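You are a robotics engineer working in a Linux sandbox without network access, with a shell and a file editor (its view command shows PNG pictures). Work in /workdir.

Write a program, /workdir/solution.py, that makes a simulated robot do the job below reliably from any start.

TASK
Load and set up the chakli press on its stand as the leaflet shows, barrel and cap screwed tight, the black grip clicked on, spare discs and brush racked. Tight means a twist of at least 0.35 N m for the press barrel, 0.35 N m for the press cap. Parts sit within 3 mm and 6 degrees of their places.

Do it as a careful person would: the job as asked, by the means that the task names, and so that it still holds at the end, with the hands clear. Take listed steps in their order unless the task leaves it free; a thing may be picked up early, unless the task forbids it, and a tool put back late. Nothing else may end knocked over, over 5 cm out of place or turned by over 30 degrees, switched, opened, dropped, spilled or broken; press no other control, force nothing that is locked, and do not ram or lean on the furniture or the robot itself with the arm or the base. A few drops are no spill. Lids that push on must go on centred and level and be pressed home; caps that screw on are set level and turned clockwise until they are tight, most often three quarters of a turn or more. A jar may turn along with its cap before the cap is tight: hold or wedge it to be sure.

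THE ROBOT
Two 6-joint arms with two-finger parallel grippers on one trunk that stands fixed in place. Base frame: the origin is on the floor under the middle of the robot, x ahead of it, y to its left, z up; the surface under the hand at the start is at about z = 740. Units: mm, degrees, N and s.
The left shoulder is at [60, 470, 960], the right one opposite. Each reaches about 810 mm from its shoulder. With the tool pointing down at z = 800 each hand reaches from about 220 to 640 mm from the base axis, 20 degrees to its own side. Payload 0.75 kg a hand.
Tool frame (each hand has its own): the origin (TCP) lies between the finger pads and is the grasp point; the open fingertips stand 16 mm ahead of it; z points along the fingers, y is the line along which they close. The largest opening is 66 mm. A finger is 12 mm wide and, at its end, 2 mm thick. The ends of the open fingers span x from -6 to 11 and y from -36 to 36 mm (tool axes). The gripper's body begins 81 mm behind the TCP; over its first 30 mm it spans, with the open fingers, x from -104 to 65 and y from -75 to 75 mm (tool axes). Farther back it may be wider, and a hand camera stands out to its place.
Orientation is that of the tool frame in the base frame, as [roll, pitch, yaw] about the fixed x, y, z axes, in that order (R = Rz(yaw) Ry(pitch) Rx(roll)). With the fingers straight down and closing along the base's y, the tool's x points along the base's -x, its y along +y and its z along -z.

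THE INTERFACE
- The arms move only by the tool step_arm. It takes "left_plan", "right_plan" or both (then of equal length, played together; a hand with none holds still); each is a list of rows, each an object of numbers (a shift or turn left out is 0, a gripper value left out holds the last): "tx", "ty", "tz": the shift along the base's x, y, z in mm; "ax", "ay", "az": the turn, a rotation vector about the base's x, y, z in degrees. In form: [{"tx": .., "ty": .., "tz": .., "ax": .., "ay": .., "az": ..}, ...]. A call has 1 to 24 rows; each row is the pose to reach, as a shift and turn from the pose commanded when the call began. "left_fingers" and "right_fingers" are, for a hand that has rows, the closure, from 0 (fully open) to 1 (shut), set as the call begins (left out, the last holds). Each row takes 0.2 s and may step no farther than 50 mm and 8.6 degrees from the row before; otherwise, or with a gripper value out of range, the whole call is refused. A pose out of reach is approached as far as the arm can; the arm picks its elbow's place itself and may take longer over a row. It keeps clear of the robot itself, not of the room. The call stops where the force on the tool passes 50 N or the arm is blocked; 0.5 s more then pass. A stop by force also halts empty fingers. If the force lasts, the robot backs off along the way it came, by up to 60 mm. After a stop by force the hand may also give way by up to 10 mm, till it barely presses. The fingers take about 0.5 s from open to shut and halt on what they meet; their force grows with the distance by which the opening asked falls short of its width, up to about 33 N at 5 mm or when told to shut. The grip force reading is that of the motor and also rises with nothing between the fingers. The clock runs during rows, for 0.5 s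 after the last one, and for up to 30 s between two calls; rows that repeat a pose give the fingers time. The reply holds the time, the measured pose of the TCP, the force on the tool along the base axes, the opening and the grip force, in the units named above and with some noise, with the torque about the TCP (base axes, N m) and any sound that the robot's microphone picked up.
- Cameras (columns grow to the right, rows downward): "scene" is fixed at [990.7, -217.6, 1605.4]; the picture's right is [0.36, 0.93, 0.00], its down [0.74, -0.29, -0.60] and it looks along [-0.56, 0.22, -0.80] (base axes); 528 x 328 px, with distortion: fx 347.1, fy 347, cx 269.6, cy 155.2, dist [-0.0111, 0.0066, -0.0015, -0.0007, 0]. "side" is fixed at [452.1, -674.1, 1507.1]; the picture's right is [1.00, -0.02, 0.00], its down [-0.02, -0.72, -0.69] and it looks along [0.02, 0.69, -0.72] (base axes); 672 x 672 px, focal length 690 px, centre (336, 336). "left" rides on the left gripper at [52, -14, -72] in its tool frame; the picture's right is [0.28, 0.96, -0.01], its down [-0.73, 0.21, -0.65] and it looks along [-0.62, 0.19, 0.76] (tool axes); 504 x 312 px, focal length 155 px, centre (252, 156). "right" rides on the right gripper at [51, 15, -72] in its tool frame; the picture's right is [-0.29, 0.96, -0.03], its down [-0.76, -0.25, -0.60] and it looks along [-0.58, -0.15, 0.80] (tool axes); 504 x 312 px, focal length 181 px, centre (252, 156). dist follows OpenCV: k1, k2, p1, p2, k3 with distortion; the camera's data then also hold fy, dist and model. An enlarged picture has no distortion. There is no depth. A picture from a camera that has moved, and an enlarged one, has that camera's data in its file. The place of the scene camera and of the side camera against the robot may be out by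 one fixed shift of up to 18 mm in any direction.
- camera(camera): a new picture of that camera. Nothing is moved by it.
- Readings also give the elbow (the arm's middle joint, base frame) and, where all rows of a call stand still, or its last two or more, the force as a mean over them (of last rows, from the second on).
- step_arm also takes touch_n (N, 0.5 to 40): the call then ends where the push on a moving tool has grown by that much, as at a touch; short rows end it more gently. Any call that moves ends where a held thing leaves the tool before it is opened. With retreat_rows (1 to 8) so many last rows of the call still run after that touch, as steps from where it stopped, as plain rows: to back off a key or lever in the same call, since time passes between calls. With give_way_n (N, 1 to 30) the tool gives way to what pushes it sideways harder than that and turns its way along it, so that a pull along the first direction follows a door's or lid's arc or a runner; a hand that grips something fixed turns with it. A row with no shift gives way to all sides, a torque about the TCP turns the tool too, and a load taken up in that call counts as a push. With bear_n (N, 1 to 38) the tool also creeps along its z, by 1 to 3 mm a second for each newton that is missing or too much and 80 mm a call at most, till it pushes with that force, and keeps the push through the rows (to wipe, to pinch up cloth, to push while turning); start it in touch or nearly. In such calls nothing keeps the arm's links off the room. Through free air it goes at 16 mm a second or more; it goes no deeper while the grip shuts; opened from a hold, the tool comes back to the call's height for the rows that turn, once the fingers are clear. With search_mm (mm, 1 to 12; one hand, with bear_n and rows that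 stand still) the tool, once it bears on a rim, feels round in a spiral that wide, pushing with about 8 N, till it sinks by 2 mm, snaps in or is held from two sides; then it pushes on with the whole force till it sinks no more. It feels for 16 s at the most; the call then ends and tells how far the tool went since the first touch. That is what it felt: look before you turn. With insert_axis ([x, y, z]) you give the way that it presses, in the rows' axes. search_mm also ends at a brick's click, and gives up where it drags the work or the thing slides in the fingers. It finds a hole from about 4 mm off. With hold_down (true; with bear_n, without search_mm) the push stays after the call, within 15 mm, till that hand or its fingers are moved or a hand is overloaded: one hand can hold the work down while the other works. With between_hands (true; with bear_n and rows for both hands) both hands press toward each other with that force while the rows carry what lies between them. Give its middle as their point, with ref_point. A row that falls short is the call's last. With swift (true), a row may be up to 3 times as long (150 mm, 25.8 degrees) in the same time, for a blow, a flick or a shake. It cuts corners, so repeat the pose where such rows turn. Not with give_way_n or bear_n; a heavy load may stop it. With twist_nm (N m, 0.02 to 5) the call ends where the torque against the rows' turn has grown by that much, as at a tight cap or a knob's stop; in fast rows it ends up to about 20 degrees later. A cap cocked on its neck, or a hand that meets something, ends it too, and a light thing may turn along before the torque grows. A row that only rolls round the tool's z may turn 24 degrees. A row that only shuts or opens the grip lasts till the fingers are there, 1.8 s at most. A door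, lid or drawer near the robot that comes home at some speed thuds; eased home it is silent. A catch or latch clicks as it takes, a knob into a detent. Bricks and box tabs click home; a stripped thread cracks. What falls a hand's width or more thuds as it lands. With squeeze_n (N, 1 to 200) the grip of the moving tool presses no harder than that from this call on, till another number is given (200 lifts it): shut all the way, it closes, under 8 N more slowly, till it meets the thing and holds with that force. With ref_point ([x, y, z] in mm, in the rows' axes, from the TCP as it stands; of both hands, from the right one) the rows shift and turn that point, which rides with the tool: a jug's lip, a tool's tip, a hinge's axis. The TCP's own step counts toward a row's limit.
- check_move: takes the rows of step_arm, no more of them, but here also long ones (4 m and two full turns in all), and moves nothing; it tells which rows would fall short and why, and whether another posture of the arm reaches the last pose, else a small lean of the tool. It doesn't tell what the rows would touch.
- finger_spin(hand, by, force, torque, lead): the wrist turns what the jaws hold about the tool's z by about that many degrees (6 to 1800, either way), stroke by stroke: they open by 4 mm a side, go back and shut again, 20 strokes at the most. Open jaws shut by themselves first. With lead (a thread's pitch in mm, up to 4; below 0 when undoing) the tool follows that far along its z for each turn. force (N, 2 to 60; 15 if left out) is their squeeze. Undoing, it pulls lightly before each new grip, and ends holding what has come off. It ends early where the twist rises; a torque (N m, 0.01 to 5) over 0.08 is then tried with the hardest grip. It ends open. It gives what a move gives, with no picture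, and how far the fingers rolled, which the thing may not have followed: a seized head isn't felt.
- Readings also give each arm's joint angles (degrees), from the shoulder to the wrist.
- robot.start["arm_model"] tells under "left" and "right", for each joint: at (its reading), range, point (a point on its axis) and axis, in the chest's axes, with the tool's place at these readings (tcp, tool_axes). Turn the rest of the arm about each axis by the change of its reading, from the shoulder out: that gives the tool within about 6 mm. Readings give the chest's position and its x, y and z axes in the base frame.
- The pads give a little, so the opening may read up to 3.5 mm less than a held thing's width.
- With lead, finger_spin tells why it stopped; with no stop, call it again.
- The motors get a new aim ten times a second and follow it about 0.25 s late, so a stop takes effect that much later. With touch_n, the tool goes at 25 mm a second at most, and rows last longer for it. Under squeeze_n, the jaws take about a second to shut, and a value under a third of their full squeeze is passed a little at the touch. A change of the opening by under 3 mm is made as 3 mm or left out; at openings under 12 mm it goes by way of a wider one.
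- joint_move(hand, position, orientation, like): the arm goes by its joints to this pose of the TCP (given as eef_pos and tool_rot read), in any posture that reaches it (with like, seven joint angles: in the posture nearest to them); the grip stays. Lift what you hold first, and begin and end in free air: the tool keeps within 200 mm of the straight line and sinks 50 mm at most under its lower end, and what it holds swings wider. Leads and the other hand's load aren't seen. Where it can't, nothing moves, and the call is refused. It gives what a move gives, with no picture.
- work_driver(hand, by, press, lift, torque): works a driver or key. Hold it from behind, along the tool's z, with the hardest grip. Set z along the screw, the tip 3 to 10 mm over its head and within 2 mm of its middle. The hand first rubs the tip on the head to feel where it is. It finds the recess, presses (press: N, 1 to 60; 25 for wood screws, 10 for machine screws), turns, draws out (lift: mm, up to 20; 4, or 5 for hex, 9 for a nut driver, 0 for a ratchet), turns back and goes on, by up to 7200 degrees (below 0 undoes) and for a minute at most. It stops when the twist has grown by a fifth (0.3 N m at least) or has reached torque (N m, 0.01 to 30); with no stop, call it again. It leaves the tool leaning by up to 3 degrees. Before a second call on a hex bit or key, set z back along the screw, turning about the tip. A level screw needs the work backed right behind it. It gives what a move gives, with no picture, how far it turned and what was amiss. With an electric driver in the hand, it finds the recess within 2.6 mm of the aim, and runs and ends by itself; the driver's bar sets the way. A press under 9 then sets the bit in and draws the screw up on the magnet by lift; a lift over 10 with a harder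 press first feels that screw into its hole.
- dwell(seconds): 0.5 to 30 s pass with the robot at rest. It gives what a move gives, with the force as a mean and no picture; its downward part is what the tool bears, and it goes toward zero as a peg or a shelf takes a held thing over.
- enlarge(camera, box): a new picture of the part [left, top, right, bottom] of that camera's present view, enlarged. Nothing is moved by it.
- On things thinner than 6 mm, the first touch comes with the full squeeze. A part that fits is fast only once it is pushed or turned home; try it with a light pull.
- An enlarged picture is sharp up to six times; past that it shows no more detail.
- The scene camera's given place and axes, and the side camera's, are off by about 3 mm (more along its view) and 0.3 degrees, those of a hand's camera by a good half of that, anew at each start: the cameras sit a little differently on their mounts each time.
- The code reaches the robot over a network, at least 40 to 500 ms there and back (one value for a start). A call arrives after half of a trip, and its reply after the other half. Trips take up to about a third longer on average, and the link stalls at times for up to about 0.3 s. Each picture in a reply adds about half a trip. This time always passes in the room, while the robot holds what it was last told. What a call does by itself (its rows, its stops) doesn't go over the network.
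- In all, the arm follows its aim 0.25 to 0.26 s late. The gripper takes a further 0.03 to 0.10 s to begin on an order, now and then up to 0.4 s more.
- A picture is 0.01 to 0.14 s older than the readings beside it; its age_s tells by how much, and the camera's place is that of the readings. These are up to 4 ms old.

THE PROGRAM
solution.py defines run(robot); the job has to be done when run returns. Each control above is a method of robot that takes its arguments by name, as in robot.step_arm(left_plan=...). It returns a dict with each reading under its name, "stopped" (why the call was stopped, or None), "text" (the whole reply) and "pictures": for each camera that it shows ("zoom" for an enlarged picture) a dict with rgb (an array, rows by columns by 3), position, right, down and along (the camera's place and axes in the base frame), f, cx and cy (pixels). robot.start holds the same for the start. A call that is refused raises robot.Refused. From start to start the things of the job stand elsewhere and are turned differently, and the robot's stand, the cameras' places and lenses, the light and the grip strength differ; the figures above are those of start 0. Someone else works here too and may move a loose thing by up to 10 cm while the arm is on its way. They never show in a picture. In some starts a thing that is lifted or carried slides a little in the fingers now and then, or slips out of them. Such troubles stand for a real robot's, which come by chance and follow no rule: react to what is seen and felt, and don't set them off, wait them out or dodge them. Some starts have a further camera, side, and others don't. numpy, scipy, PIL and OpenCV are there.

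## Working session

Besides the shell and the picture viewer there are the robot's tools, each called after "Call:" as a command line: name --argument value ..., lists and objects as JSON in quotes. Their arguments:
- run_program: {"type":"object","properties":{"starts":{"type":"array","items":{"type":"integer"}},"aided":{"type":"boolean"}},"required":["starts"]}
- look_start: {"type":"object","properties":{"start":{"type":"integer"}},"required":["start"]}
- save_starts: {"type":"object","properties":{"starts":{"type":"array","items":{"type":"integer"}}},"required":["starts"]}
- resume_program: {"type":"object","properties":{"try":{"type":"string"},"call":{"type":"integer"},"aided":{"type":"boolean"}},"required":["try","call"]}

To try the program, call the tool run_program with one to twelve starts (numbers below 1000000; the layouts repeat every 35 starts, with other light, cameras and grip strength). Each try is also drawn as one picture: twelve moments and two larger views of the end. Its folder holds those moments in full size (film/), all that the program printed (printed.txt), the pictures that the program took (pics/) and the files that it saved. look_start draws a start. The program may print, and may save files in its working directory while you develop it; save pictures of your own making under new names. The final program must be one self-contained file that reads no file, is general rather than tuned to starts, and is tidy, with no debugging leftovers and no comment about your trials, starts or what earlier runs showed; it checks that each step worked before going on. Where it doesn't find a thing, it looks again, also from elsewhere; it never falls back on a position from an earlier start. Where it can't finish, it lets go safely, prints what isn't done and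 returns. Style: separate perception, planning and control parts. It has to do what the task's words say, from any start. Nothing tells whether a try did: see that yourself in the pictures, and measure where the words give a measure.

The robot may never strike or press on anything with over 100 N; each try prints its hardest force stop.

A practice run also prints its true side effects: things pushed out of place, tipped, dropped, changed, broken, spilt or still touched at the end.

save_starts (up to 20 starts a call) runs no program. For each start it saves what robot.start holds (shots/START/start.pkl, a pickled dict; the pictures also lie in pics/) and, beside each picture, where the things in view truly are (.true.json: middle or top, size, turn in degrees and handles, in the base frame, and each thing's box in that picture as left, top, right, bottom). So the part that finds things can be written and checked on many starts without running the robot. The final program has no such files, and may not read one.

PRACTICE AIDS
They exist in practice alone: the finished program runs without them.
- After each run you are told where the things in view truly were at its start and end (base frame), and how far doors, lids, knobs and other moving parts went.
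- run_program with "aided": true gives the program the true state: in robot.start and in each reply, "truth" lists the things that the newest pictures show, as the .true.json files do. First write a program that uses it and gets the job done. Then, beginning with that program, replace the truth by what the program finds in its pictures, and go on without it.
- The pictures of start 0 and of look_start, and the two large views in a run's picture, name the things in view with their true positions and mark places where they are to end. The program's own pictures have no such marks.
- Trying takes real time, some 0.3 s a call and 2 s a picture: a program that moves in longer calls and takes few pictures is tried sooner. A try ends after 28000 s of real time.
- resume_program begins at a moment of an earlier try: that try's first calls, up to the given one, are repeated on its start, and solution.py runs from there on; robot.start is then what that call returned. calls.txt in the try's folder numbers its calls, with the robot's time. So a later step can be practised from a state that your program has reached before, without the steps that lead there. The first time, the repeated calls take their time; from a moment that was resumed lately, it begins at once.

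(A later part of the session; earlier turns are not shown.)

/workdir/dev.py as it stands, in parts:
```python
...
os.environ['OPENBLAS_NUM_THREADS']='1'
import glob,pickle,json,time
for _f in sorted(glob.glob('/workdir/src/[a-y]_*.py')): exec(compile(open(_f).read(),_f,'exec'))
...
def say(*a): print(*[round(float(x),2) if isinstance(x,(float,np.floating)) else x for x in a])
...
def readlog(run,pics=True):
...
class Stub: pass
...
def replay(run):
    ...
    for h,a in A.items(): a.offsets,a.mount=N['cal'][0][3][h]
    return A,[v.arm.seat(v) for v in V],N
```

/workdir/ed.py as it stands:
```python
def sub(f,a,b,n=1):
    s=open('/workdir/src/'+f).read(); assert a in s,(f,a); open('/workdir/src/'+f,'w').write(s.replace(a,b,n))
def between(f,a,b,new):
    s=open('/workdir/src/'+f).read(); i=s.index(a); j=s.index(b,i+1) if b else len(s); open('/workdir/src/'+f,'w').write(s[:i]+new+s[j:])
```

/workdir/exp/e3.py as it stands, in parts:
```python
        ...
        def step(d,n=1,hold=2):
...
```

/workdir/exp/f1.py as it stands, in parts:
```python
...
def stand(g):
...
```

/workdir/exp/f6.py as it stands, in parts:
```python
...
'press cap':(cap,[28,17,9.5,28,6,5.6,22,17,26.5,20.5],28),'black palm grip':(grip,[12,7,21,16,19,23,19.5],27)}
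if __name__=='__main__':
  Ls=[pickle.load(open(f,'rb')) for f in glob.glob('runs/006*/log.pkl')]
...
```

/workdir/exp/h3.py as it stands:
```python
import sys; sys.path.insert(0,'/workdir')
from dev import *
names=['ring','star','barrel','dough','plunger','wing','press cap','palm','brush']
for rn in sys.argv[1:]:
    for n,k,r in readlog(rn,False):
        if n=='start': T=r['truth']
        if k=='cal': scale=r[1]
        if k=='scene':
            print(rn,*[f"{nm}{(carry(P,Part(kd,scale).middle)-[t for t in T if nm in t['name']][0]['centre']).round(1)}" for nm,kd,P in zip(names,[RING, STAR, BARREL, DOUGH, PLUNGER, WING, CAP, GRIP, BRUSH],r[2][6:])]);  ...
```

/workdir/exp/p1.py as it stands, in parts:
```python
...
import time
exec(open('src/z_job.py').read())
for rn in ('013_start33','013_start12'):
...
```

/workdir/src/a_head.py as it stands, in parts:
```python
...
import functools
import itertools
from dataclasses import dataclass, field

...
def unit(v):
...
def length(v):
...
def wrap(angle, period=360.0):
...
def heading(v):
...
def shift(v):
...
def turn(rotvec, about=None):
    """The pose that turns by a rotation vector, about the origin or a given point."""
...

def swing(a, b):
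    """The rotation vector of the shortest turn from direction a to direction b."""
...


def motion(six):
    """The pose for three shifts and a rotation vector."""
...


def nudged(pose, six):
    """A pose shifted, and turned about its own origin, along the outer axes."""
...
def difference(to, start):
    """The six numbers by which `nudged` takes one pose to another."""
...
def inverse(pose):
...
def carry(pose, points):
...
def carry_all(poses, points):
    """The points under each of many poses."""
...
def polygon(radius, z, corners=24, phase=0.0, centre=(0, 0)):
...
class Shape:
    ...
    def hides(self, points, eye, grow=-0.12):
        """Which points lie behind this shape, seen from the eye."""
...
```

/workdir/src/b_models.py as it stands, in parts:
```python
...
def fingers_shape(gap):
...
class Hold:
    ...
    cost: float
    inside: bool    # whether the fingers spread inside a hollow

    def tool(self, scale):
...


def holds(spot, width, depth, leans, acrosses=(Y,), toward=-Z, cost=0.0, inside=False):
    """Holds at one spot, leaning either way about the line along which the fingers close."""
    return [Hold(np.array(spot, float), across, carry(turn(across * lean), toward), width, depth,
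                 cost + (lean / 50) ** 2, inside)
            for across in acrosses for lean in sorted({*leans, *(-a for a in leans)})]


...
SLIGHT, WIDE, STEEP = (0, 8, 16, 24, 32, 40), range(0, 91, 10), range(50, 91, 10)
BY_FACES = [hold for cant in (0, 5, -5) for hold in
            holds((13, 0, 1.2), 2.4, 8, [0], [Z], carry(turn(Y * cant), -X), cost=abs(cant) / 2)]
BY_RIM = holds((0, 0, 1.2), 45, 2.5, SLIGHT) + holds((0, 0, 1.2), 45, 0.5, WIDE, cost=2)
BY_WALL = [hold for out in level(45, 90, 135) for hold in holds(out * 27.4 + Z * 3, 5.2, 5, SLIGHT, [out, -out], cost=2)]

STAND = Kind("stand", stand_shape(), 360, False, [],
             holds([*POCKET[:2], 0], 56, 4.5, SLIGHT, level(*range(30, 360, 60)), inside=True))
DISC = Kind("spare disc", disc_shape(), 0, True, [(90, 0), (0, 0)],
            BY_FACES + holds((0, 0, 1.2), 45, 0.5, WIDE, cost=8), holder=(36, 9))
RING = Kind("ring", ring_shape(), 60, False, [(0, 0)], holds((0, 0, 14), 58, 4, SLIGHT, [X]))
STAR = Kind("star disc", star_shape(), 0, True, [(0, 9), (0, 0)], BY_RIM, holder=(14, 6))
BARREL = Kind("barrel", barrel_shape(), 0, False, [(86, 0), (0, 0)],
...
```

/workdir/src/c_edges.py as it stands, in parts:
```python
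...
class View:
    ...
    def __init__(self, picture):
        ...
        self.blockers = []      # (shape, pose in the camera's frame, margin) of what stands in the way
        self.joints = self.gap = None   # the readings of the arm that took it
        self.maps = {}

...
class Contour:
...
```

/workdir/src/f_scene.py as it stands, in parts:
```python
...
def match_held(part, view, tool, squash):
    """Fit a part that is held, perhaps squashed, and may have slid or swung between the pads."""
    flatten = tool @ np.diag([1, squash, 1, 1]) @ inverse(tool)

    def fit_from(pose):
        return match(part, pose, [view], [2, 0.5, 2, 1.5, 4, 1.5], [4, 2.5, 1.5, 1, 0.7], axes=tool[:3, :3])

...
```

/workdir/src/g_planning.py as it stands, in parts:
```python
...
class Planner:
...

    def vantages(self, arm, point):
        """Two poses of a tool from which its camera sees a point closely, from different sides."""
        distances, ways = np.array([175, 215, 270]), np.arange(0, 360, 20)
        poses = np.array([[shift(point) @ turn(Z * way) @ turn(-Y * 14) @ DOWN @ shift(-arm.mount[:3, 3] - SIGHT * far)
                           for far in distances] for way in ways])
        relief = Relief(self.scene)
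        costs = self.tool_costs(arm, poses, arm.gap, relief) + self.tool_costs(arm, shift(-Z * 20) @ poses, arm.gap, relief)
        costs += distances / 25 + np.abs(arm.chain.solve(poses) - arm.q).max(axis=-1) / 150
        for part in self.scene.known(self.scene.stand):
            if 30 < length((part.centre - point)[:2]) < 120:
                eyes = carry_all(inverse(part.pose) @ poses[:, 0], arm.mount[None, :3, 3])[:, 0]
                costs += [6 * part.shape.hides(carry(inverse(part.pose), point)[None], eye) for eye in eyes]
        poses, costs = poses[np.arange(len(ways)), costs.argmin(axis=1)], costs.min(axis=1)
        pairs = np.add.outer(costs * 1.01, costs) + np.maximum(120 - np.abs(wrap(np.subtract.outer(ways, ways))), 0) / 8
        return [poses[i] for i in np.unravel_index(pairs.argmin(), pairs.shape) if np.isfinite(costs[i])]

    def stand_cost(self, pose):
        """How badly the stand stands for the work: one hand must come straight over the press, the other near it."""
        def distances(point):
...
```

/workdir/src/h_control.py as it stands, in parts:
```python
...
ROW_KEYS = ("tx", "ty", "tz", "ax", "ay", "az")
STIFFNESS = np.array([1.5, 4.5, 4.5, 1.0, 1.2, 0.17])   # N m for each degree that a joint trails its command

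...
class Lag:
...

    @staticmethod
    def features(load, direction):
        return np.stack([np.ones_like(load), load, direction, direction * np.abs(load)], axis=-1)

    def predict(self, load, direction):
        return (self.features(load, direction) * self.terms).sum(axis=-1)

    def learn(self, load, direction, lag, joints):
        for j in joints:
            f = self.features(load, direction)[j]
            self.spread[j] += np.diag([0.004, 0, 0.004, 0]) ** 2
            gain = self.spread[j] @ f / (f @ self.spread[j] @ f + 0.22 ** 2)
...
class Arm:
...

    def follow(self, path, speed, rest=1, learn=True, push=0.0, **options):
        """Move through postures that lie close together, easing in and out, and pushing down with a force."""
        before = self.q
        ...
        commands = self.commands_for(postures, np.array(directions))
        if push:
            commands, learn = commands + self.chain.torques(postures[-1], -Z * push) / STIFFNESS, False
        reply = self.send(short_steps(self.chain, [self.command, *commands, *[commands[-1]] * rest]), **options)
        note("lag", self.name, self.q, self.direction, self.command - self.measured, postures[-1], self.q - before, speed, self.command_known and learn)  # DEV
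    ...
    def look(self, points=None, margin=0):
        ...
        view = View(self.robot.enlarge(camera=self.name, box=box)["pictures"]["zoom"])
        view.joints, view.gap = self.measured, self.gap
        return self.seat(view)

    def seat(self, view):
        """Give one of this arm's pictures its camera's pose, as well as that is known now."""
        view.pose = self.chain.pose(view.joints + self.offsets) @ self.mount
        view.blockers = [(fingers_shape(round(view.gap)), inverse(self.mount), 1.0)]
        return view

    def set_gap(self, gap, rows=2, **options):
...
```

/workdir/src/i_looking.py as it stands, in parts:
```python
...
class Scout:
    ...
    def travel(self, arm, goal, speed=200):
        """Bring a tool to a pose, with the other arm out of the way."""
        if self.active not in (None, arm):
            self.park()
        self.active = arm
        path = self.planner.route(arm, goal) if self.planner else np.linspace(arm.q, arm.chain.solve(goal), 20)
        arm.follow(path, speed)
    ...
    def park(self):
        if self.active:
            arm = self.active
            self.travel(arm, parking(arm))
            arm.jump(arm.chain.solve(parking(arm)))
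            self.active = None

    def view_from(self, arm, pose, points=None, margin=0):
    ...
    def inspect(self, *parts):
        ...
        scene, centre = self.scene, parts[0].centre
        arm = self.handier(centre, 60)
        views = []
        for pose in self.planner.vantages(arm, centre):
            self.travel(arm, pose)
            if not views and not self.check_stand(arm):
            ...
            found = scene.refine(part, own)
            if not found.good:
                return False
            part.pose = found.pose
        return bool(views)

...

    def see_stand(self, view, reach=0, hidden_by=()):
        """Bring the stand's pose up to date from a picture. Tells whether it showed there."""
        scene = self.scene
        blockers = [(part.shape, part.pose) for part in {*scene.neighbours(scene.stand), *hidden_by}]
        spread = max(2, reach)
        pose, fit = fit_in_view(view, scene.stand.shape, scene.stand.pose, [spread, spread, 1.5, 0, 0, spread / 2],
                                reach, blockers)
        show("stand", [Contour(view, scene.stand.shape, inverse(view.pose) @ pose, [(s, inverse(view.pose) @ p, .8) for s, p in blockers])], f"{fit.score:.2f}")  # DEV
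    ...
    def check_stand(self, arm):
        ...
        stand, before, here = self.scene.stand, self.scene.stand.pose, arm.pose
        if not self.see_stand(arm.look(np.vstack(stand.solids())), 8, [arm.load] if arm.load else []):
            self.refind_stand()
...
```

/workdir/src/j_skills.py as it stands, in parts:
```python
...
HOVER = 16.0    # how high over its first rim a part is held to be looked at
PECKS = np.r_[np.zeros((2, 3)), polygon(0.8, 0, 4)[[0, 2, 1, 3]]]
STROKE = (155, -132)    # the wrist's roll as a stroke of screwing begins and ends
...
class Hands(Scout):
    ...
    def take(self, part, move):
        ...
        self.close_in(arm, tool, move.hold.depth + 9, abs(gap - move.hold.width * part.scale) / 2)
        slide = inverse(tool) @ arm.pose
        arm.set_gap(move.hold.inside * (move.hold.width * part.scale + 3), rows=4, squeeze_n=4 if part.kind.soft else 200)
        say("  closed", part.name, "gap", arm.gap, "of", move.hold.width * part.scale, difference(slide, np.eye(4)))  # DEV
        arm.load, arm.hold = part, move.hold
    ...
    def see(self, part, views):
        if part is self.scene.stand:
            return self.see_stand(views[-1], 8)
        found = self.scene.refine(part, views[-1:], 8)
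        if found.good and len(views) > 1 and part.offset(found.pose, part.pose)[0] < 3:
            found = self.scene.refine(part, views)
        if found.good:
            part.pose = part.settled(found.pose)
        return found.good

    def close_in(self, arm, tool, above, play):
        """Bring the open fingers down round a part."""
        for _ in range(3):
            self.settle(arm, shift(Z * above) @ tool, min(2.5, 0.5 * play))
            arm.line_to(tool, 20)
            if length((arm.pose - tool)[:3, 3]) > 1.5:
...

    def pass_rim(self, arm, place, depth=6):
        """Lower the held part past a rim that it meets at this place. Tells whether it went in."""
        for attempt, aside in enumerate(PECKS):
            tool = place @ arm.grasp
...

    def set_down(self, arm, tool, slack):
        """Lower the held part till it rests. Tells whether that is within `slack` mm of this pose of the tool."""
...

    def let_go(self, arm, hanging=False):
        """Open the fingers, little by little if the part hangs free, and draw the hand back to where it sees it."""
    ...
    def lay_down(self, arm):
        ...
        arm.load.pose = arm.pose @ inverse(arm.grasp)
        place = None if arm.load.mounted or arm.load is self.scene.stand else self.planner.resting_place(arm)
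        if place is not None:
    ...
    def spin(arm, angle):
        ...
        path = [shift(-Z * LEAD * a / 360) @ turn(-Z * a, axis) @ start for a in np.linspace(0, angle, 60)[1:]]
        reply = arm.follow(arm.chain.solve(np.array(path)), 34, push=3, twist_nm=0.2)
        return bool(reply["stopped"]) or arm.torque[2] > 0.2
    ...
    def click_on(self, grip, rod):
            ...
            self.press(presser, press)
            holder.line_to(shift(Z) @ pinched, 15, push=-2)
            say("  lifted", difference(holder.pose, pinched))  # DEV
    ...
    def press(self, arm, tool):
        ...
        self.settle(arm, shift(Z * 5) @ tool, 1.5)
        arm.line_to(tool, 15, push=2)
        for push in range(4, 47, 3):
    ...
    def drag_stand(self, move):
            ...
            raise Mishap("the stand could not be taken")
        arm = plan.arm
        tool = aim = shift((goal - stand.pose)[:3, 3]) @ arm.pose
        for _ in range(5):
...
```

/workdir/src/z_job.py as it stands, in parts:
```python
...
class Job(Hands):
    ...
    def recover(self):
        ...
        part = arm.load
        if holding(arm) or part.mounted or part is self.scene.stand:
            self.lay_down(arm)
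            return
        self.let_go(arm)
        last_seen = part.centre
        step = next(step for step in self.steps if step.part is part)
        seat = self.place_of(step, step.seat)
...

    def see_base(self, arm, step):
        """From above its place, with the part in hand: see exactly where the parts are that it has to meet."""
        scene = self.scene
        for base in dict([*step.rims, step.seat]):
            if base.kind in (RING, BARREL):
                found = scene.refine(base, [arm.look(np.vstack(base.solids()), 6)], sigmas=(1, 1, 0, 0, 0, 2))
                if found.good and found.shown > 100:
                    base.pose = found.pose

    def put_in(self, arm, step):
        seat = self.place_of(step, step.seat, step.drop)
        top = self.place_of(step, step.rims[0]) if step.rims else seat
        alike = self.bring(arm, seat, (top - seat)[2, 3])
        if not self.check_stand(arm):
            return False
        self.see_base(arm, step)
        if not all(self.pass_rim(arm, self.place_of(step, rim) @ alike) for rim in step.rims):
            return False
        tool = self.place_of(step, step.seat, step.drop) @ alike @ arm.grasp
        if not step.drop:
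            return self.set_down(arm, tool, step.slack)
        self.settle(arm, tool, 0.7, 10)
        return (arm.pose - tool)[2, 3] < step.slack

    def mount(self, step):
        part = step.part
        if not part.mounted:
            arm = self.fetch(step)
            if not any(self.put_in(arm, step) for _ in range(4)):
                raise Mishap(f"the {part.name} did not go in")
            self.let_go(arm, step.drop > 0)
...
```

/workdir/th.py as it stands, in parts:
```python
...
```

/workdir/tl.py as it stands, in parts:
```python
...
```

```bash
cd /workdir
python - <<'E'
from ed import *
# holds
between('b_models.py','BY_FACES =','BY_WALL =','''BY_FACES = holds((13, 0, 1.2), 2.4, 8, [0], [Z], -X)
BY_RIM = holds((0, 0, 1.2), 45, 2.5, SLIGHT)
OFF_THE_TABLE = [Hold(Z * 0.2 + 4.8 * unit(Z - hold.toward[2] * hold.toward), Y, hold.toward, 45, 0, hold.cost, False)
                 for hold in holds(Z, 45, 0, (0, 36, 42, 48), cost=4)]     # the fingertips' corners touch the table
''')
sub('b_models.py','holds([*POCKET[:2], 0], 56, 4.5, SLIGHT,','holds([*POCKET[:2], 0], 53.8, 6.5, SLIGHT[:4],')
sub('b_models.py','BY_FACES + holds((0, 0, 1.2), 45, 0.5, WIDE, cost=8)','BY_FACES + holds((0, 0, 1.2), 45, 1.5, STEEP, cost=8) + OFF_THE_TABLE')
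sub('b_models.py','[(0, 9), (0, 0)], BY_RIM,','[(0, 9), (0, 0)], BY_RIM + OFF_THE_TABLE,')
# load as blocker
sub('h_control.py','''        view.joints, view.gap = self.measured, self.gap
        return self.seat(view)

    def seat(self, view):
        """Give one of this arm's pictures its camera's pose, as well as that is known now."""
        view.pose = self.chain.pose(view.joints + self.offsets) @ self.mount
        view.blockers = [(fingers_shape(round(view.gap)), inverse(self.mount), 1.0)]
        return view
''','''        view.joints = self.measured
        if self.load:
            self.load.pose = self.pose @ inverse(self.grasp)
        return self.seat(view, self.pose)

    def seat(self, view, tool):
        """Give a picture the pose of this arm's camera for a pose of the tool, with all that the hand hides."""
        view.pose = tool @ self.mount
        view.blockers = [(fingers_shape(round(self.gap)), inverse(self.mount), 1.0)]
        if self.load:
            view.blockers.append((self.load.shape, inverse(self.grasp @ self.mount), 1.0))
        return view
''')
sub('c_edges.py','''        self.joints = self.gap = None   # the readings of the arm that took it''','''        self.joints = None      # the readings of the arm that took it''')
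sub('f_scene.py','''    flatten = tool @ np.diag([1, squash, 1, 1]) @ inverse(tool)
''','''    flatten = tool @ np.diag([1, squash, 1, 1]) @ inverse(tool)
    view.blockers = [blocker for blocker in view.blockers if blocker[0] is not part.shape]
''')
sub('i_looking.py','''    def see_stand(self, view, reach=0, hidden_by=()):''','''    def see_stand(self, view, reach):''')
sub('i_looking.py','''{*scene.neighbours(scene.stand), *hidden_by}]
        spread = max(2, reach)
        pose, fit = fit_in_view(view, scene.stand.shape, scene.stand.pose, [spread, spread, 1.5, 0, 0, spread / 2],
''','''scene.neighbours(scene.stand)]
        pose, fit = fit_in_view(view, scene.stand.shape, scene.stand.pose, [reach, reach, 1.5, 0, 0, reach / 2],
''')
sub('i_looking.py',''', 8, [arm.load] if arm.load else []):''',''', 8):''')
# resync
sub('i_looking.py','''        if self.active not in (None, arm):
            self.park()
        self.active = arm
''','''        if self.active is not arm:
            self.park()
            arm.jump(arm.chain.solve(parking(arm)))     # a stop of either arm resets the commands of both
            self.active = arm
''')
sub('i_looking.py','''            arm = self.active
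            self.travel(arm, parking(arm))
            arm.jump(arm.chain.solve(parking(arm)))
            self.active = None
''','''            self.travel(self.active, parking(self.active))
            self.active = None
''')
# push as a vector
sub('h_control.py','''    def follow(self, path, speed, rest=1, learn=True, push=0.0, **options):
        """Move through postures that lie close together, easing in and out, and pushing down with a force."""''','''    def follow(self, path, speed, rest=1, learn=True, force=None, **options):
        """Move through postures that lie close together, easing in and out, perhaps exerting a force."""''')
sub('h_control.py','''        if push:
            commands, learn = commands + self.chain.torques(postures[-1], -Z * push) / STIFFNESS, False
''','''        if force is not None:
            commands, learn = commands + self.chain.torques(postures[-1], force) / STIFFNESS, False
''')
sub('h_control.py','STIFFNESS = np.array([1.5,','STIFFNESS = np.array([4.0,')
sub('j_skills.py','34, push=3, twist_nm','34, force=-3 * Z, twist_nm')
sub('j_skills.py','15, push=-2)','15, force=2 * Z)')
sub('j_skills.py','arm.line_to(tool, 15, push=2)','arm.line_to(tool, 15, force=-2 * Z)')
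between('j_skills.py','    def set_down','    def let_go','''    @staticmethod
    def set_down(arm, tool, slack):
        """Lower the held part till it rests. Tells whether that is within `slack` mm of this pose of the tool."""
        for push in (2, 5, 8):
            arm.line_to(shift(-Z * 1.5) @ tool, 30, force=-push * Z)
            say("   down", push, difference(arm.pose, tool))  # DEV
            if (arm.pose - tool)[2, 3] < slack:
                return True
        return False

''')
s=open('dev.py').read()
s=s.replace("return A,[v.arm.seat(v) for v in V],N","return A,[seat(v) for v in V],N"); open('dev.py','w').write(s)
E
grep -n "push=" src/*.py
for r in runs/027*; do ./lg $(basename $r) | grep -B3 SITS | grep " see " | grep -v stand | awk '{n=$3; s=$4; sh=$5; if(s!~/^[0-9]/){s=$5; sh=$6}; print n,s"/"sh}'; done | sort | awk '{a[$1]=a[$1]" "$2} END{for(k in a)print k,substr(a[k],1,170)}'
```

```text
src/h_control.py:148:    def exert(self, pose, push=0.0, twist=0.0):
star  0.85/334 0.86/334 0.88/334 0.89/330 0.89/334 0.9/340 0.91/332 0.92/336
barrel  0.65/1320 0.68/1317 0.68/1340 0.7/1345 0.7/1362 0.7/1372 0.7/1385 0.71/1335 0.71/1342 0.71/1375 0.72/1335 0.73/1335
cap  0.76/1080 0.78/1002 0.78/1100 0.8/1017 0.8/1085 0.8/987 0.81/1087 0.84/925
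dough  0.64/195 0.73/187 0.78/200 0.83/195 0.85/197
ring  0.73/1310 0.74/1407 0.78/1310 0.8/1310 0.8/1312 0.8/1395 0.81/1307 0.82/1327
wing  0.64/777 0.64/992 0.65/1080 0.65/990 0.67/682 0.7/975 0.73/622 0.73/642
plunger  0.7/792 0.73/790 0.74/735 0.74/787
brush  0.68/512 0.7/507 0.7/512 0.74/517
spare  0.79/298 0.8/298 0.8/298 0.81/332 0.82/276 0.82/300 0.82/308 0.82/308 0.82/330 0.83/302 0.83/308 0.83/310 0.83/334 0.84/296 0.84/302 0.84/312 0.84/312 0.84/332 0.84/334 
black  0.81/605 0.82/607 0.83/600 0.84/597 0.85/597 0.86/597 0.86/602 0.87/602
```

```bash
cd /workdir && python - <<'E'
from ed import *
# lookout
sub('g_planning.py','''    def stand_cost(self, pose):''','''    def lookout(self, arm, parts):
        """A pose near its own from which a hand sees enough of some parts, past what it holds."""
        def shown(tool, part):
            lens = arm.seat(copy.copy(arm.lens), tool)
            back = inverse(lens.pose)
            others = [(other.shape, back @ other.pose, 0.8) for other in self.scene.neighbours(part, arm.load)]
            return len(Contour(lens, part.shape, back @ part.pose, others)) / (100 if part.kind is STAND else 50)

        def cost(aside):
            tool = shift(aside) @ arm.pose
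            lack = sum(max(0.0, 1 - shown(tool, part)) for part in parts)
            return lack + length(aside) / 350 + (arm.chain.strain(arm.chain.solve(tool)) / 40 if aside.any() else 0)

        return shift(min(np.r_[[0 * Z], polygon(40, 15, 8), polygon(75, 25, 8)], key=cost)) @ arm.pose

    def stand_cost(self, pose):''')
between('z_job.py','    def see_base','    def mount','''    def see_base(self, arm, step):
        """With the part in hand, see exactly where the things are that it has to meet. Tells whether they stayed."""
        scene, hover = self.scene, arm.pose
        bases = [base for base in dict([*step.rims, step.seat]) if base.kind in (RING, BARREL)]
        lookout = self.planner.lookout(arm, [scene.stand, *bases])
        aside = length((lookout - hover)[:3, 3]) > 1
        say("  lookout", (lookout - hover)[:3, 3] @ hover[:3, :3])  # DEV
        if aside:
            self.travel(arm, lookout, 120)
        if not self.check_stand(arm):
            return False
        for base in bases:
            found = scene.refine(base, [arm.look(np.vstack(base.solids()), 6)], sigmas=(1.5, 1.5, 0, 0, 0, 2))
            if found.good and found.shown > 90:
                base.pose = found.pose
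        if aside:
            self.travel(arm, hover, 120)
        return True

    def put_in(self, arm, step, spread):
        seat = self.place_of(step, step.seat, step.drop)
        top = self.place_of(step, step.rims[0]) if step.rims else seat
        alike = self.bring(arm, seat, (top - seat)[2, 3])
        if not (self.see_base(arm, step)
                and all(self.pass_rim(arm, self.place_of(step, rim) @ alike, spread) for rim in step.rims)):
            return False
        tool = self.place_of(step, step.seat, step.drop) @ alike @ arm.grasp
        return self.hang(arm, tool, step.slack) if step.drop else self.set_down(arm, tool, step.slack)

''')
sub('z_job.py','self.put_in(arm, step) for _ in range(4)','self.put_in(arm, step, spread) for spread in (0.8, 1.3, 0.8, 1.8)')
sub('j_skills.py','polygon(0.8, 0, 4)[[0, 2, 1, 3]]]','polygon(1, 0, 4)[[0, 2, 1, 3]]]')
sub('j_skills.py','''    def pass_rim(self, arm, place, depth=6):
        """Lower the held part past a rim that it meets at this place. Tells whether it went in."""
        for attempt, aside in enumerate(PECKS):''','''    def pass_rim(self, arm, place, spread, depth=6):
        """Lower the held part past a rim that it meets within `spread` mm of this place. Tells whether it went in."""
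        for attempt, aside in enumerate(spread * PECKS):''')
sub('j_skills.py','''    def let_go(self''','''    def hang(self, arm, tool, slack):
        """Hold a part still at a pose, or as much higher as the fingers need to open. Tells whether it got there."""
        fingers = carry(tool, hand_points(round(arm.gap), arm.side))
        tool = shift(Z * max(0, Relief(self.scene, arm.load).overlap(fingers, 0) + 1)) @ tool
        self.settle(arm, tool, 0.7, 10)
        if (arm.pose - tool)[2, 3] < -0.5:
            arm.line_to(shift(Z * 0.5) @ tool, 10)
        return (arm.pose - tool)[2, 3] < slack

    def let_go(self''')
# take
sub('j_skills.py','''        slide = inverse(tool) @ arm.pose
        arm.set_gap(move.hold.inside * (move.hold.width * part.scale + 3), rows=4, squeeze_n=4 if part.kind.soft else 200)
''','''        if move.hold.grounded:
            arm.line_to(shift(-Z * 1.5) @ tool, 10, force=-3 * Z)
        slide = inverse(tool) @ arm.pose
        arm.set_gap(move.hold.inside * move.hold.width * part.scale, rows=4, squeeze_n=4 if part.kind.soft else 200)
''')
sub('b_models.py','''    inside: bool    # whether the fingers spread inside a hollow
''','''    inside: bool = False        # whether the fingers spread inside a hollow
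    grounded: bool = False      # whether the fingertips have to touch what lies under the spot
''')
sub('b_models.py','''toward=-Z, cost=0.0, inside=False):''','''toward=-Z, cost=0.0, **manner):''')
sub('b_models.py','''(lean / 50) ** 2, inside)''','''(lean / 50) ** 2, **manner)''')
between('b_models.py','OFF_THE_TABLE =','BY_WALL =','''OFF_THE_TABLE = [replace(hold, spot=Z * 0.2 + 4.8 * unit(Z - hold.toward[2] * hold.toward))     # by the tips' corners
                 for hold in holds(Z, 45, 0, (0, 36, 42, 48), cost=4, grounded=True)]
''')
sub('a_head.py','import dataclass, field','import dataclass, field, replace')
sub('a_head.py','import itertools\n','')
between('a_head.py','def swing','def motion','')
sub('b_models.py','inside=True))','inside=True, grounded=True))')
between('j_skills.py','''        arm = plan.arm
        tool = aim =''',None,'''        arm, start = plan.arm, plan.arm.pose
        way = (goal - stand.pose)[:3, 3]
        arm.exert(start, 9)
        for share in np.linspace(0, 1, int(length(way) / 35) + 2)[1:]:
            arm.line_to(shift(share * way) @ start, 40, force=9 * unit(way) - 9 * Z)
            say("  dragged", difference(arm.pose, shift(share * way) @ start), arm.gap, arm.force)  # DEV
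            if (arm.pose - start)[2, 3] > 3.5 or length((arm.pose - start)[:3, 3] - share * way) > 22:
                break
        self.release_stand(arm)
        say("  stand now", difference(stand.pose, goal))  # DEV

    def release_stand(self, arm):
        stand, before = self.scene.stand, self.scene.stand.pose
        self.let_go(arm)
        after, stand.pose = stand.pose, before
        self.scene.move_stand(shift([*after[:2, 3], before[2, 3]]) @ turn(Z * heading(after[:, 0])))
        self.refind_stand()
''')
sub('z_job.py','''        if holding(arm) or part.mounted or part is self.scene.stand:
            self.lay_down(arm)
            return
        self.let_go(arm)
        last_seen = part.centre
''','''        if part is self.scene.stand:
            self.release_stand(arm)
        elif part.mounted:
            self.end_stroke(arm)
        elif holding(arm):
            self.lay_down(arm)
        else:
            self.let_go(arm)
            self.find_fallen(part)

    def find_fallen(self, part):
        """Find a part that has left the fingers: in its seat, if it hung over that, or round about."""
        last_seen = part.centre
''')
sub('j_skills.py','''None if arm.load.mounted or arm.load is self.scene.stand else self.planner.resting_place(arm)''','''self.planner.resting_place(arm)''')
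# check_load leniency
sub('j_skills.py','''        if not found.good:
            raise Mishap(f"the {part.name} is not in the fingers as it was taken")
        part.pose, arm.grasp = found.pose, inverse(found.pose) @ tool
''','''        if found.good:
            part.pose, arm.grasp = found.pose, inverse(found.pose) @ tool
        elif found.score < 0.3:
            raise Mishap(f"the {part.name} is not in the fingers as it was taken")
''')
# inspect: an arm that has vantages
sub('i_looking.py','''        arm = self.handier(centre, 60)
        views = []
        for pose in self.planner.vantages(arm, centre):
''','''        options = [(*self.planner.vantages(arm, centre), arm) for arm in self.arms]
        _, poses, arm = min(options, key=lambda option: option[0] - 12 * (option[2] is self.active))
        views = []
        for pose in poses:
''')
between('g_planning.py','    def vantages','    def lookout','''    def vantages(self, arm, point):
        """The cost of seeing a point closely from two sides, and the two poses of the tool for it."""
        ways = np.arange(0, 360, 20)
        distances, leans = np.array([(175, 14), (215, 14), (270, 14), (190, 26), (190, 2)]).T
        poses = np.array([[shift(point) @ turn(Z * way) @ turn(-Y * lean) @ DOWN @ shift(-arm.mount[:3, 3] - SIGHT * far)
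                           for far, lean in zip(distances, leans)] for way in ways])
        relief = Relief(self.scene)
        costs = sum(self.tool_costs(arm, shift(-Z * lower) @ poses, arm.gap, relief) for lower in (0, 20))
        costs += distances / 25 + np.abs(leans - 14) / 5 + np.abs(arm.chain.solve(poses) - arm.q).max(axis=-1) / 150
        for part in self.scene.known(self.scene.stand):
            if 30 < length((part.centre - point)[:2]) < 120:
                eyes = carry_all(inverse(part.pose) @ poses[:, 0], arm.mount[None, :3, 3])[:, 0]
                costs += [6 * part.shape.hides(carry(inverse(part.pose), point)[None], eye) for eye in eyes]
        poses, costs = poses[np.arange(len(ways)), costs.argmin(axis=1)], costs.min(axis=1).clip(0, 100)
        pairs = np.add.outer(costs * 1.01, costs) + np.maximum(120 - np.abs(wrap(np.subtract.outer(ways, ways))), 0) / 8
        return pairs.min(), [poses[i] for i in np.unravel_index(pairs.argmin(), pairs.shape) if costs[i] < 100]

''')
s=open('dev.py').read()
s=s.replace("import glob,pickle,json,time","import glob,pickle,json,time,itertools"); open('dev.py','w').write(s)
E
cat > exp/p2.py <<'E'
"""offline whole-plan costs from logged scenes"""
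import sys; sys.path.insert(0,'/workdir')
from dev import *
import dev
exec(open('src/z_job.py').read())
def load(rn):
    f=f'runs/{rn}/scene.pkl'
    if not os.path.exists(f):
        N={}
        for n,k,r in readlog(rn):
            if n=='start': N['start']=r
            if n=='note' and k in('cal','scene'): N[k]=r
            if 'scene' in N: break
        pickle.dump(N,open(f,'wb'))
    N=pickle.load(open(f,'rb')); rb=Stub(); rb.start=N['start']; A=[Arm(rb,h) for h in('left','right')]
    stand,scale,c=N['cal']; sc=Scene(stand,scale); sc.boards,sc.edge,poses=N['scene']
    for p,q in zip(sc.parts,poses): p.pose=q
    sc.note_holders()
    for a in A: a.offsets,a.mount=c[a.name]; a.measured=a.chain.solve(parking(a))-a.offsets
    return sc,A
class Sim(Job):
    def __init__(s,rn): s.scene,s.arms=load(rn); s.planner=Planner(s.scene,s.arms); s.active=None; s.out=[]; s.rng=np.random.default_rng(SEED)
    def get_bearings(s): pass
    def drag_stand(s,move):
        sc=s.scene; a=s.planner.stand_cost(sc.stand.pose); g=shift(move)@sc.stand.pose if move.shape==(3,) else move
        d=difference(g,sc.stand.pose)
        sc.move_stand(nudged(g,s.rng.normal(0,1,6)*[3,3,0,0,0,1.5]*(SEED>0))); s.out.append(f'drag({d[0]:.0f},{d[1]:.0f},{d[5]:.0f}){a:.0f}>{s.planner.stand_cost(sc.stand.pose):.0f}')
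    def take(s,part,move):
        a=move.arm; a.load,a.hold,a.grasp=part,move.hold,move.grasp; s.out.append(f'{"d" if part.kind is DISC else part.name[:3]}{a.name[0].upper()}{move.cost:.0f}'); return True
    def put_aside(s,arm,place): arm.load.pose=place; arm.load=None; s.out[-1]+='~'
    def mount(s,step):
        a=s.fetch(step); a.load=None; p=step.part; p.pose=s.place_of(step,step.seat); p.mounted=True
        v=min(s.planner.vantages(a,p.centre)[0] for a in s.arms)
        if v>32: s.out.append(f'(v{v:.0f})')
    def screw(s,part,t):
        a=s.handier(part.centre); q=a.chain.solve(part.pose@part.symmetries@t.hold.tool(part.scale)); s.out.append(f'scr{q[0,2]-a.chain.crank:.0f}')
    def screw_barrel(s,step): pass
    def retighten_barrel(s,step): pass
    def screw_cap(s,step): s.screw(step.part,CAP_HOME)
    def click_grip(s,step):
        grip,cap=step.part,s.scene.part(CAP)
        s.out.append('brace%.0f'%s.planner.brace(carry(cap.pose,Z*CAP_HEIGHT*cap.scale)+Z*3,carry(grip.pose,Z*GRIP_HEIGHT*grip.scale))[0])
SKIP_DISCS=False; SEED=int(os.environ.get('SEED',0))
def say(*a): pass
if __name__=='__main__':
  for rn in sys.argv[1:]:
    rn=os.path.basename(rn); j=Sim(rn); t=time.time()
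    try: j.work()
    except Stuck as e: j.out.append('STUCK '+str(e))
    print(rn[9:],*j.out,f'{time.time()-t:.0f}s',flush=True)
E
python build.py && python lint.py; python exp/p2.py runs/027* runs/026*
```

```text
2468 lines
attr? any 2311
1 drag(-90,-20,0)50>1 dR1 dR2 dR2 dR1 dR2 dR1 rinL1 staR1 barL7 douL2 pluL1 winL1 capL1 scr52 blaR0 brace8 bruR0 3s
10 drag(-140,-60,0)26>1 dR4~ dL0 dR5~ dL1 dR3 dR2 dR2 dR1 rinL0 staR1 barL5 douL1 pluL4 winL1 capL1 scr66 blaR0 brace8 bruR0 3s
13 drag(-100,60,0)12>0 dR11 dR2 dR2 dR2 dR2 dR1 rinL1 staR1 barL9~ barL0 douL2 pluL0 winL1 capL1 scr69 blaR0 brace9 bruR0 3s
15 drag(-140,30,0)79>11 drag(0,30,0)11>7 dR0 dR1 dR2 dR2 dR2 dR3 rinL3 staR1 barL4 douL3 pluL2 winL7 STUCK the cap cannot be reached 3s
17 drag(-100,0,0)56>4 dR1 dR2 dR2 dR2 dR2 dR1 rinL1 staR1 barL3 douL6 pluL0 winL1 capL2 scr44 blaR0 brace9 bruR3~ bruL0 2s
2 blaL1~ drag(-140,-30,0)94>1 dR1 dR2 dR2 dR2 dR2 dR1 rinL1 staR1 barL4 douL1 pluL4 winL1 capL1 scr58 blaL0 brace8 bruR0 3s
22 dR0 dR2 dR2 dR2 dR2 dR1 rinL2 staR1 barL3 douL5 pluL1 winL1 capL2 scr52 blaR0 brace9 bruR0 2s
23 drag(-120,0,0)74>4 STUCK the spare disc cannot be reached 1s
25 blaR0~ drag(-170,40,0)70>3 dR1 dR2 dR2 dR2 dR1 dR1 rinL2 staR1 barL4 douL3 pluL1 winL2 capL2 scr67 blaR0 brace8 bruR0 3s
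32 drag(-90,-30,0)39>1 dR2 dR2 dR2 dR2 dR2 dR1 rinL0 staR1 barL6 douL1 pluL0 winL1 capL1 scr58 blaR0 brace8 bruR0 2s
8 drag(-50,-20,0)60>14 dR1 dR1 dR2 dR1 dR3 dR11 rinL1 staR1 barL7 douL2 pluL1 winL1 capL1 scr33 blaR0 braceinf bruR4~ bruL0 3s
9 drag(-130,-40,0)87>1 dR1 dR2 dR2 dR1 dR2 dR3 rinL1 staR1 barL4 douL1 pluL0 winL1 capL1 scr58 blaR1 brace8 bruR0 2s
12 drag(-50,-10,0)6>0 dR2 dR2 dR2 dR2 dR2 dR1 rinL1 staR1 barL6 douL1 pluL0 winL1 capL1 scr61 blaR0 brace8 bruR0 2s
33 drag(-30,-50,0)11>1 dR9~ dL6 dR2 dR2 dR2 dR2 dR1 rinL1 staR1 barL5 douL1 pluL0 winL1 capL1 scr58 blaR0 brace9 bruR0 2s
```

```bash
cd /workdir && cat > exp/t1.py <<'E'
import sys; sys.argv=sys.argv[:1]
exec(open('exp/p2.py').read())
sc,A=load('027_start23')
for p in sc.parts: print(p.name,p.centre,p.pose[:3,2])
print(sc.stand.pose[:3,3],heading(sc.stand.pose[:,0]))
E
python exp/t1.py; python - <<'E'
from tru import load
for t in load(23): print(t['name'],t['centre'],t['yaw'],t['tilt'])
E
./lg 027_start23 0 175| grep "found\|see "
```

```text
spare disc [ 583.73 -419.05  784.51] [-0.98  0.2  -0.  ]
spare disc [ 493.59 -402.63  784.54] [-0.98  0.21 -0.  ]
spare disc [ 524.36 -408.57  783.43] [ 0.97 -0.23  0.  ]
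spare disc [ 554.83 -413.95  782.72] [-0.98  0.22 -0.  ]
spare disc [ 408.32 -291.72  768.54] [0. 0. 1.]
spare disc [ 463.32 -396.31  783.85] [ 0.98 -0.21  0.  ]
ring [571.63 125.61 770.52] [ 0. -0.  1.]
star disc [ 406.4  -289.91  774.03] [0. 0. 1.]
barrel [640.27 277.26 780.71] [-0.92 -0.35  0.18]
dough [475.69 306.98 788.44] [ 0. -0.  1.]
plunger [559.48 324.61 801.79] [-0. -0.  1.]
wing grip [369.12 229.05 774.37] [ 0. -0.  1.]
cap [514.23  33.14 761.14] [0. 0. 1.]
black grip [ 497.07 -317.89  773.93] [0. 0. 1.]
brush [ 578.13 -338.79  805.13] [-0.  0.  1.]
[527.87 -96.32 774.04] -174.8771327648356
press stand [525.0, -94.0, 769.0] -174.0 0
steel press disc [432.0, -389.0, 781.0] 79.0 90
steel press disc [462.0, -395.0, 781.0] 79.0 90
steel press disc [492.0, -400.0, 781.0] 79.0 90
steel press disc [522.0, -406.0, 781.0] 79.0 90
steel press disc [552.0, -412.0, 781.0] 79.0 90
steel press disc [582.0, -417.0, 781.0] 79.0 90
six sided press ring [566.0, 129.0, 767.0] 71.0 0
brass star disc [405.0, -290.0, 769.0] -103.0 0
dough roll [466.0, 309.0, 787.0] -79.0 0
press plunger [549.0, 328.0, 803.0] 44.0 0
steel wing grip [361.0, 231.0, 768.0] 67.0 0
blue disc brush [576.0, -337.0, 802.0] 104.0 0
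press barrel [631.0, 282.0, 782.0] 51.0 80
press cap [510.0, 37.0, 760.0] 94.0 0
black palm grip [495.0, -316.0, 772.0] -18.0 0
81 found wing grip [369.12 229.0 774.3] [0. -0. 1.] 0.7 13.36
81 found star disc [406.4 -289.91 774.0] [0. 0. 1.] 0.8 10.24
81 found barrel [640.27 277.2 780.7] [-0.9 -0.3 0.1] 0.6 10.19
81 found ring [571.63 125.6 770.5] [0. -0. 1.] 0.6 9.45
81 found dough [476.01 306.8 788.3] [0. -0. 1.] 0.6 7.46
81 found plunger [559.43 324.5 802.0] [-0. -0. 1.] 0.5 6.64
81 found cap [515.62 34.0 761.5] [0. -0. 1.] 0.6 6.58
81 found black grip [497.35 -315.8 771.9] [-0.0 -0.0 1.] 0.7 6.28
81 found spare disc [584.73 -417.9 784.0] [-0.9 0.2 -0.] 0.5 3.44
81 found spare disc [494.06 -400.6 785.1] [-0.9 0.2 -0.] 0.5 3.2
81 found spare disc [723.23 -177.8 772.3] [-0.0 1. 0.] 0.5 2.2
81 found spare disc [372.93 228.8 765.6] [-0.2 0.1 0.9] 0.5 4.04
81 found spare disc [405.56 -291.4 769.1] [0. -0. 1.] 0.5 3.16
81 found spare disc [464.51 -394.5 783.9] [0.9 -0.2 0.] 0.5 2.95
87 see spare disc 0.55 426 [-0.9 -1.0 0.4] [-0.0 -0.2 0.0]
91 see spare disc 0.54 416 [-0.4 -2.0 -0.6] [-0.3 -1.5 -0.6]
95 see spare disc 0.57 418 [-1.2 -1.7 -0.1] [-0.2 -1. -0.4]
99 see black grip 0.82 545 [-0.2 -2.0 2.] [-2.8 0.5 -0.2]
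103 see spare disc 0.81 212 [2.7 -0.2 -0.6] [1.3 -2.2 -0.0]
107 see spare disc 0.2 444 [-4.35 2.4 -1.1] [-3.9 -0.0 -1.5]
111 see cap 0.75 1207 [-1.3 -0.8 -0.4] [0.7 -0.2 -0.0]
117 see spare disc 0.36 346 [-3.3 -1.4 2.0] [-0.8 -0.0 -0.7]
121 see dough 0.72 670 [-0.3 0.1 0.1] [-0.1 -0.1 0.]
125 see plunger 0.64 940 [0.0 0.1 -0.2] [-0.1 0.3 0.]
125 found spare disc [524.63 -407.1 784.4] [0.9 -0.2 0.0] 0.4 1.76
125 found spare disc [555.04 -411.8 784.0] [-0.9 0.1 -0.] 0.4 1.14
131 see spare disc 0.52 420 [-0.2 -2.0 -1.3] [-0.3 -1.6 -1.4]
135 see spare disc 0.53 416 [-0.2 -1.4 -1.0] [0.1 0.7 -0.9]
169 found brush [579.45 -337.3 806.4] [0. 0. 1.] 0.7 8.65
175 see brush 0.55 500 [-1.3 -1.4 -1.3] [0.6 0.1 -0.0]
```

```bash
cd /workdir && ./ovs 027_start23 87 131 103; ./lg 027_start23 0 60 | cut -c1-120; python - <<'E'
from dev import *
for rn in sorted(glob.glob('runs/027*')):
    N=pickle.load(open(rn+'/scene.pkl','rb')); t=[t for t in N['start']['truth'] if 'stand' in t['name']][0]
    print(rn[14:],round(N['cal'][1],3),t['size'][0]/200,end=' | ')
E
python exp/h3.py 027_start23 027_start8 027_start15
```

```text
7 fingers left 0.88 [0.0 -0.9 -0.3 0.3 0.0 -0.1]
9 stand view left 0.83 [470] [-7.1 7.7 0.4 -0.5 5.4 5.0]
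11 stand view left 0.85 [522] [5.0 1.6 0.3 0.8 -0.5 0.5]
13 stand view left 0.84 [439] [-0.1 -0.4 1.5 0.0 0.1 -0.]
15 stand view left 0.78 [418] [-0.1 -0.0 -0.0 -0.1 -0.1 0.0]
17 stand view left 0.83 [428] [-0.2 0.2 -0.0 0.0 -0.0 0.0]
20 stand view left 0.84 [436] [0.2 0.1 0.2 0.0 0.1 -0.0]
22 stand view left 0.87 [433] [-0.2 -0.1 -0.3 -0.0 0.0 0.0]
24 stand view left 0.78 [470] [-0.3 0.0 0.2 0.0 -0.1 0.1]
32 fingers right 0.78 [0.5 0.6 -1.7 -0.1 0.0 -0.0]
34 stand view right 0.62 [392] [-21.0 -10.2 -10.3 -1.2 -0.9 -5.1]
36 stand view right 0.55 [291] [-13.1 -2.5 2.3 1.4 2.7 3.7]
38 stand view right 0.83 [249] [-2.0 -8.9 13.0 1.1 3.0 1.6]
40 stand view right 0.79 [328] [1.6 -4.2 6.8 0.5 0.7 0.4]
43 stand view right 0.83 [343] [-2.1 -6.8 1.4 0.5 0.0 -0.6]
45 stand view right 0.88 [313] [-1.0 0.3 0.7 -0. 0.0 -0.0]
47 stand view right 0.78 [408] [0.1 0.1 0.6 0.0 0.0 -0.0]
1 1.038 1.04 | 10 0.963 0.965 | 13 0.965 0.965 | 15 1.038 1.04 | 17 0.991 0.99 | 2 0.985 0.985 | 22 0.946 0.945 | 23 1.013 1.025 | 25 1.018 1.02 | 32 1.058 1.06 | 8 1.038 1.04 | 9 1.016 1.015 | 027_start23 ring[ 5.6 -3.4  3.5] star[1.4 0.1 5. ] barrel[ 9.3 -4.7 -1.3] dough[ 9.7 -2.   1.4] plunger[10.5 -3.4 -1.2] wing[ 8.1 -2.   6.4] press cap[ 4.2 -3.9  1.1] palm[ 2.1 -1.9  1.9] brush[ 2.1 -1.8  3.1]
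027_start8 ring[ 0.5  2.1 -1.2] star[1.3 2.6 0.5] barrel[ 1.1  2.8 -3.7] dough[ 1.3  1.8 -3.4] plunger[ 1.5  1.6 -2.8] wing[ 0.3  2.2 -1.1] press cap[ 1.3  1.7 -1.9] palm[ 2.2  1.7 -3.6] brush[ 3.   3.7 -2.6]
027_start15 ring[-1.5  5.7  0.6] star[3.5 2.9 0.7] barrel[-1.4  5.4 -2.1] dough[-1.3  4.3 -1.1] plunger[-1.5  6.  -1.9] wing[-0.8  3.8  0. ] press cap[ 1.6  4.9 -1.4] palm[ 4.1  3.3 -2.2] brush[ 4.5  5.7 -0.2]
```

View /workdir/v/a.jpg

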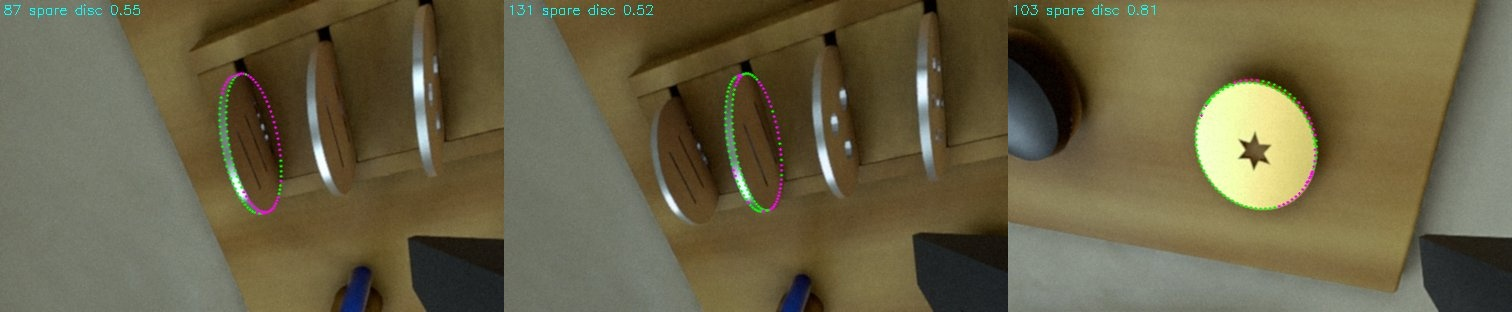

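```bash
cd /workdir && cat > exp/c1.py <<'E'
"""replay the calibration"""
import sys; sys.path.insert(0,'/workdir')
from dev import *
import dev
dev.say=lambda *a:None
for rn in sys.argv[1:]:
    rn=os.path.basename(rn); F=[]
    for n,k,r in readlog(rn):
        if n=='note':
            if k=='cal': break
            continue
        if n=='start': rb=Stub(); rb.start=r; A={h:Arm(rb,h) for h in('left','right')}; C=Calibration(list(A.values())); seen={}
        if 'left_eef_pos' in r: last=r
        if n=='enlarge':
            a=A[k['camera']]; a.read(last); v=View(r['pictures']['zoom']); v.joints=a.measured; a.seat(v,a.pose); c=seen[a.name]=seen.get(a.name,0)+1
            if c<=2: F.append(v)
            if c==2: C.add_fingers(a,F[-2:])
            if c>2: C.add_stand(a,v)
    m=C.misses(C.unknowns)[26:].reshape(-1,6)
    t=[t for t in rb.start.get('truth',[]) if 'stand' in t['name']]
    print(rn[9:],round(C.scale,3),t and t[0]['size'][0]/200,np.linalg.norm(m,axis=1).round(1))
E
python exp/c1.py runs/027*
```

```text
1 1.038 1.04 [0.7 1.2 0.6 1.1 0.9 0.8 0.9 0.8 1.  1.6 1.3 0.8 0.9 0.8 0.9]
10 0.963 0.965 [1.1 1.3 1.  1.5 0.9 1.1 1.1 1.2 0.6 0.7 0.6 0.9 0.7 0.9 0.7]
13 0.965 0.965 [1.5 1.6 1.2 1.4 1.5 2.1 0.9 1.4 3.4 1.1 0.9 0.9 2.2 0.9 1.1]
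15 1.038 1.04 [0.7 0.9 1.  0.7 1.1 0.7 0.7 1.2 1.1 0.6 0.8 0.8 1.1 0.8 0.7]
17 0.991 0.99 [1.2 2.1 1.4 1.3 1.7 1.3 1.2 2.1 1.6 0.3 1.2 1.  1.1 1.3 0.6]
2 0.985 0.985 [1.1 0.8 0.8 1.7 0.8 0.8 2.  1.2 2.2 2.1 1.1 1.  1.1 0.9 1.1]
22 0.946 0.945 [1.3 3.1 1.  1.6 1.8 2.1 1.1 1.2 2.6 0.9 0.7 0.9 1.3 0.9 0.6]
23 1.013 1.025 [ 2.2  1.9  0.7  1.4  0.9  1.6  1.4  1.2 24.9 22.6  1.2  0.7  5.4  1.5  1.4]
25 1.018 1.02 [1.  1.5 1.5 1.  1.6 0.7 0.9 0.9 1.1 1.1 1.  1.1 1.4 1.  0.8]
32 1.058 1.06 [0.7 1.4 0.6 1.2 0.8 1.2 0.9 0.8 1.2 0.6 0.8 0.8 1.5 0.3 0.9]
8 1.038 1.04 [0.9 1.5 1.  1.5 1.  1.6 1.  0.6 2.  0.8 0.8 1.4 1.2 1.2 1.2]
9 1.016 1.015 [1.8 1.3 1.7 1.1 0.6 1.2 1.5 1.6 1.1 1.4 0.9 0.9 1.4 1.2 0.8]
```

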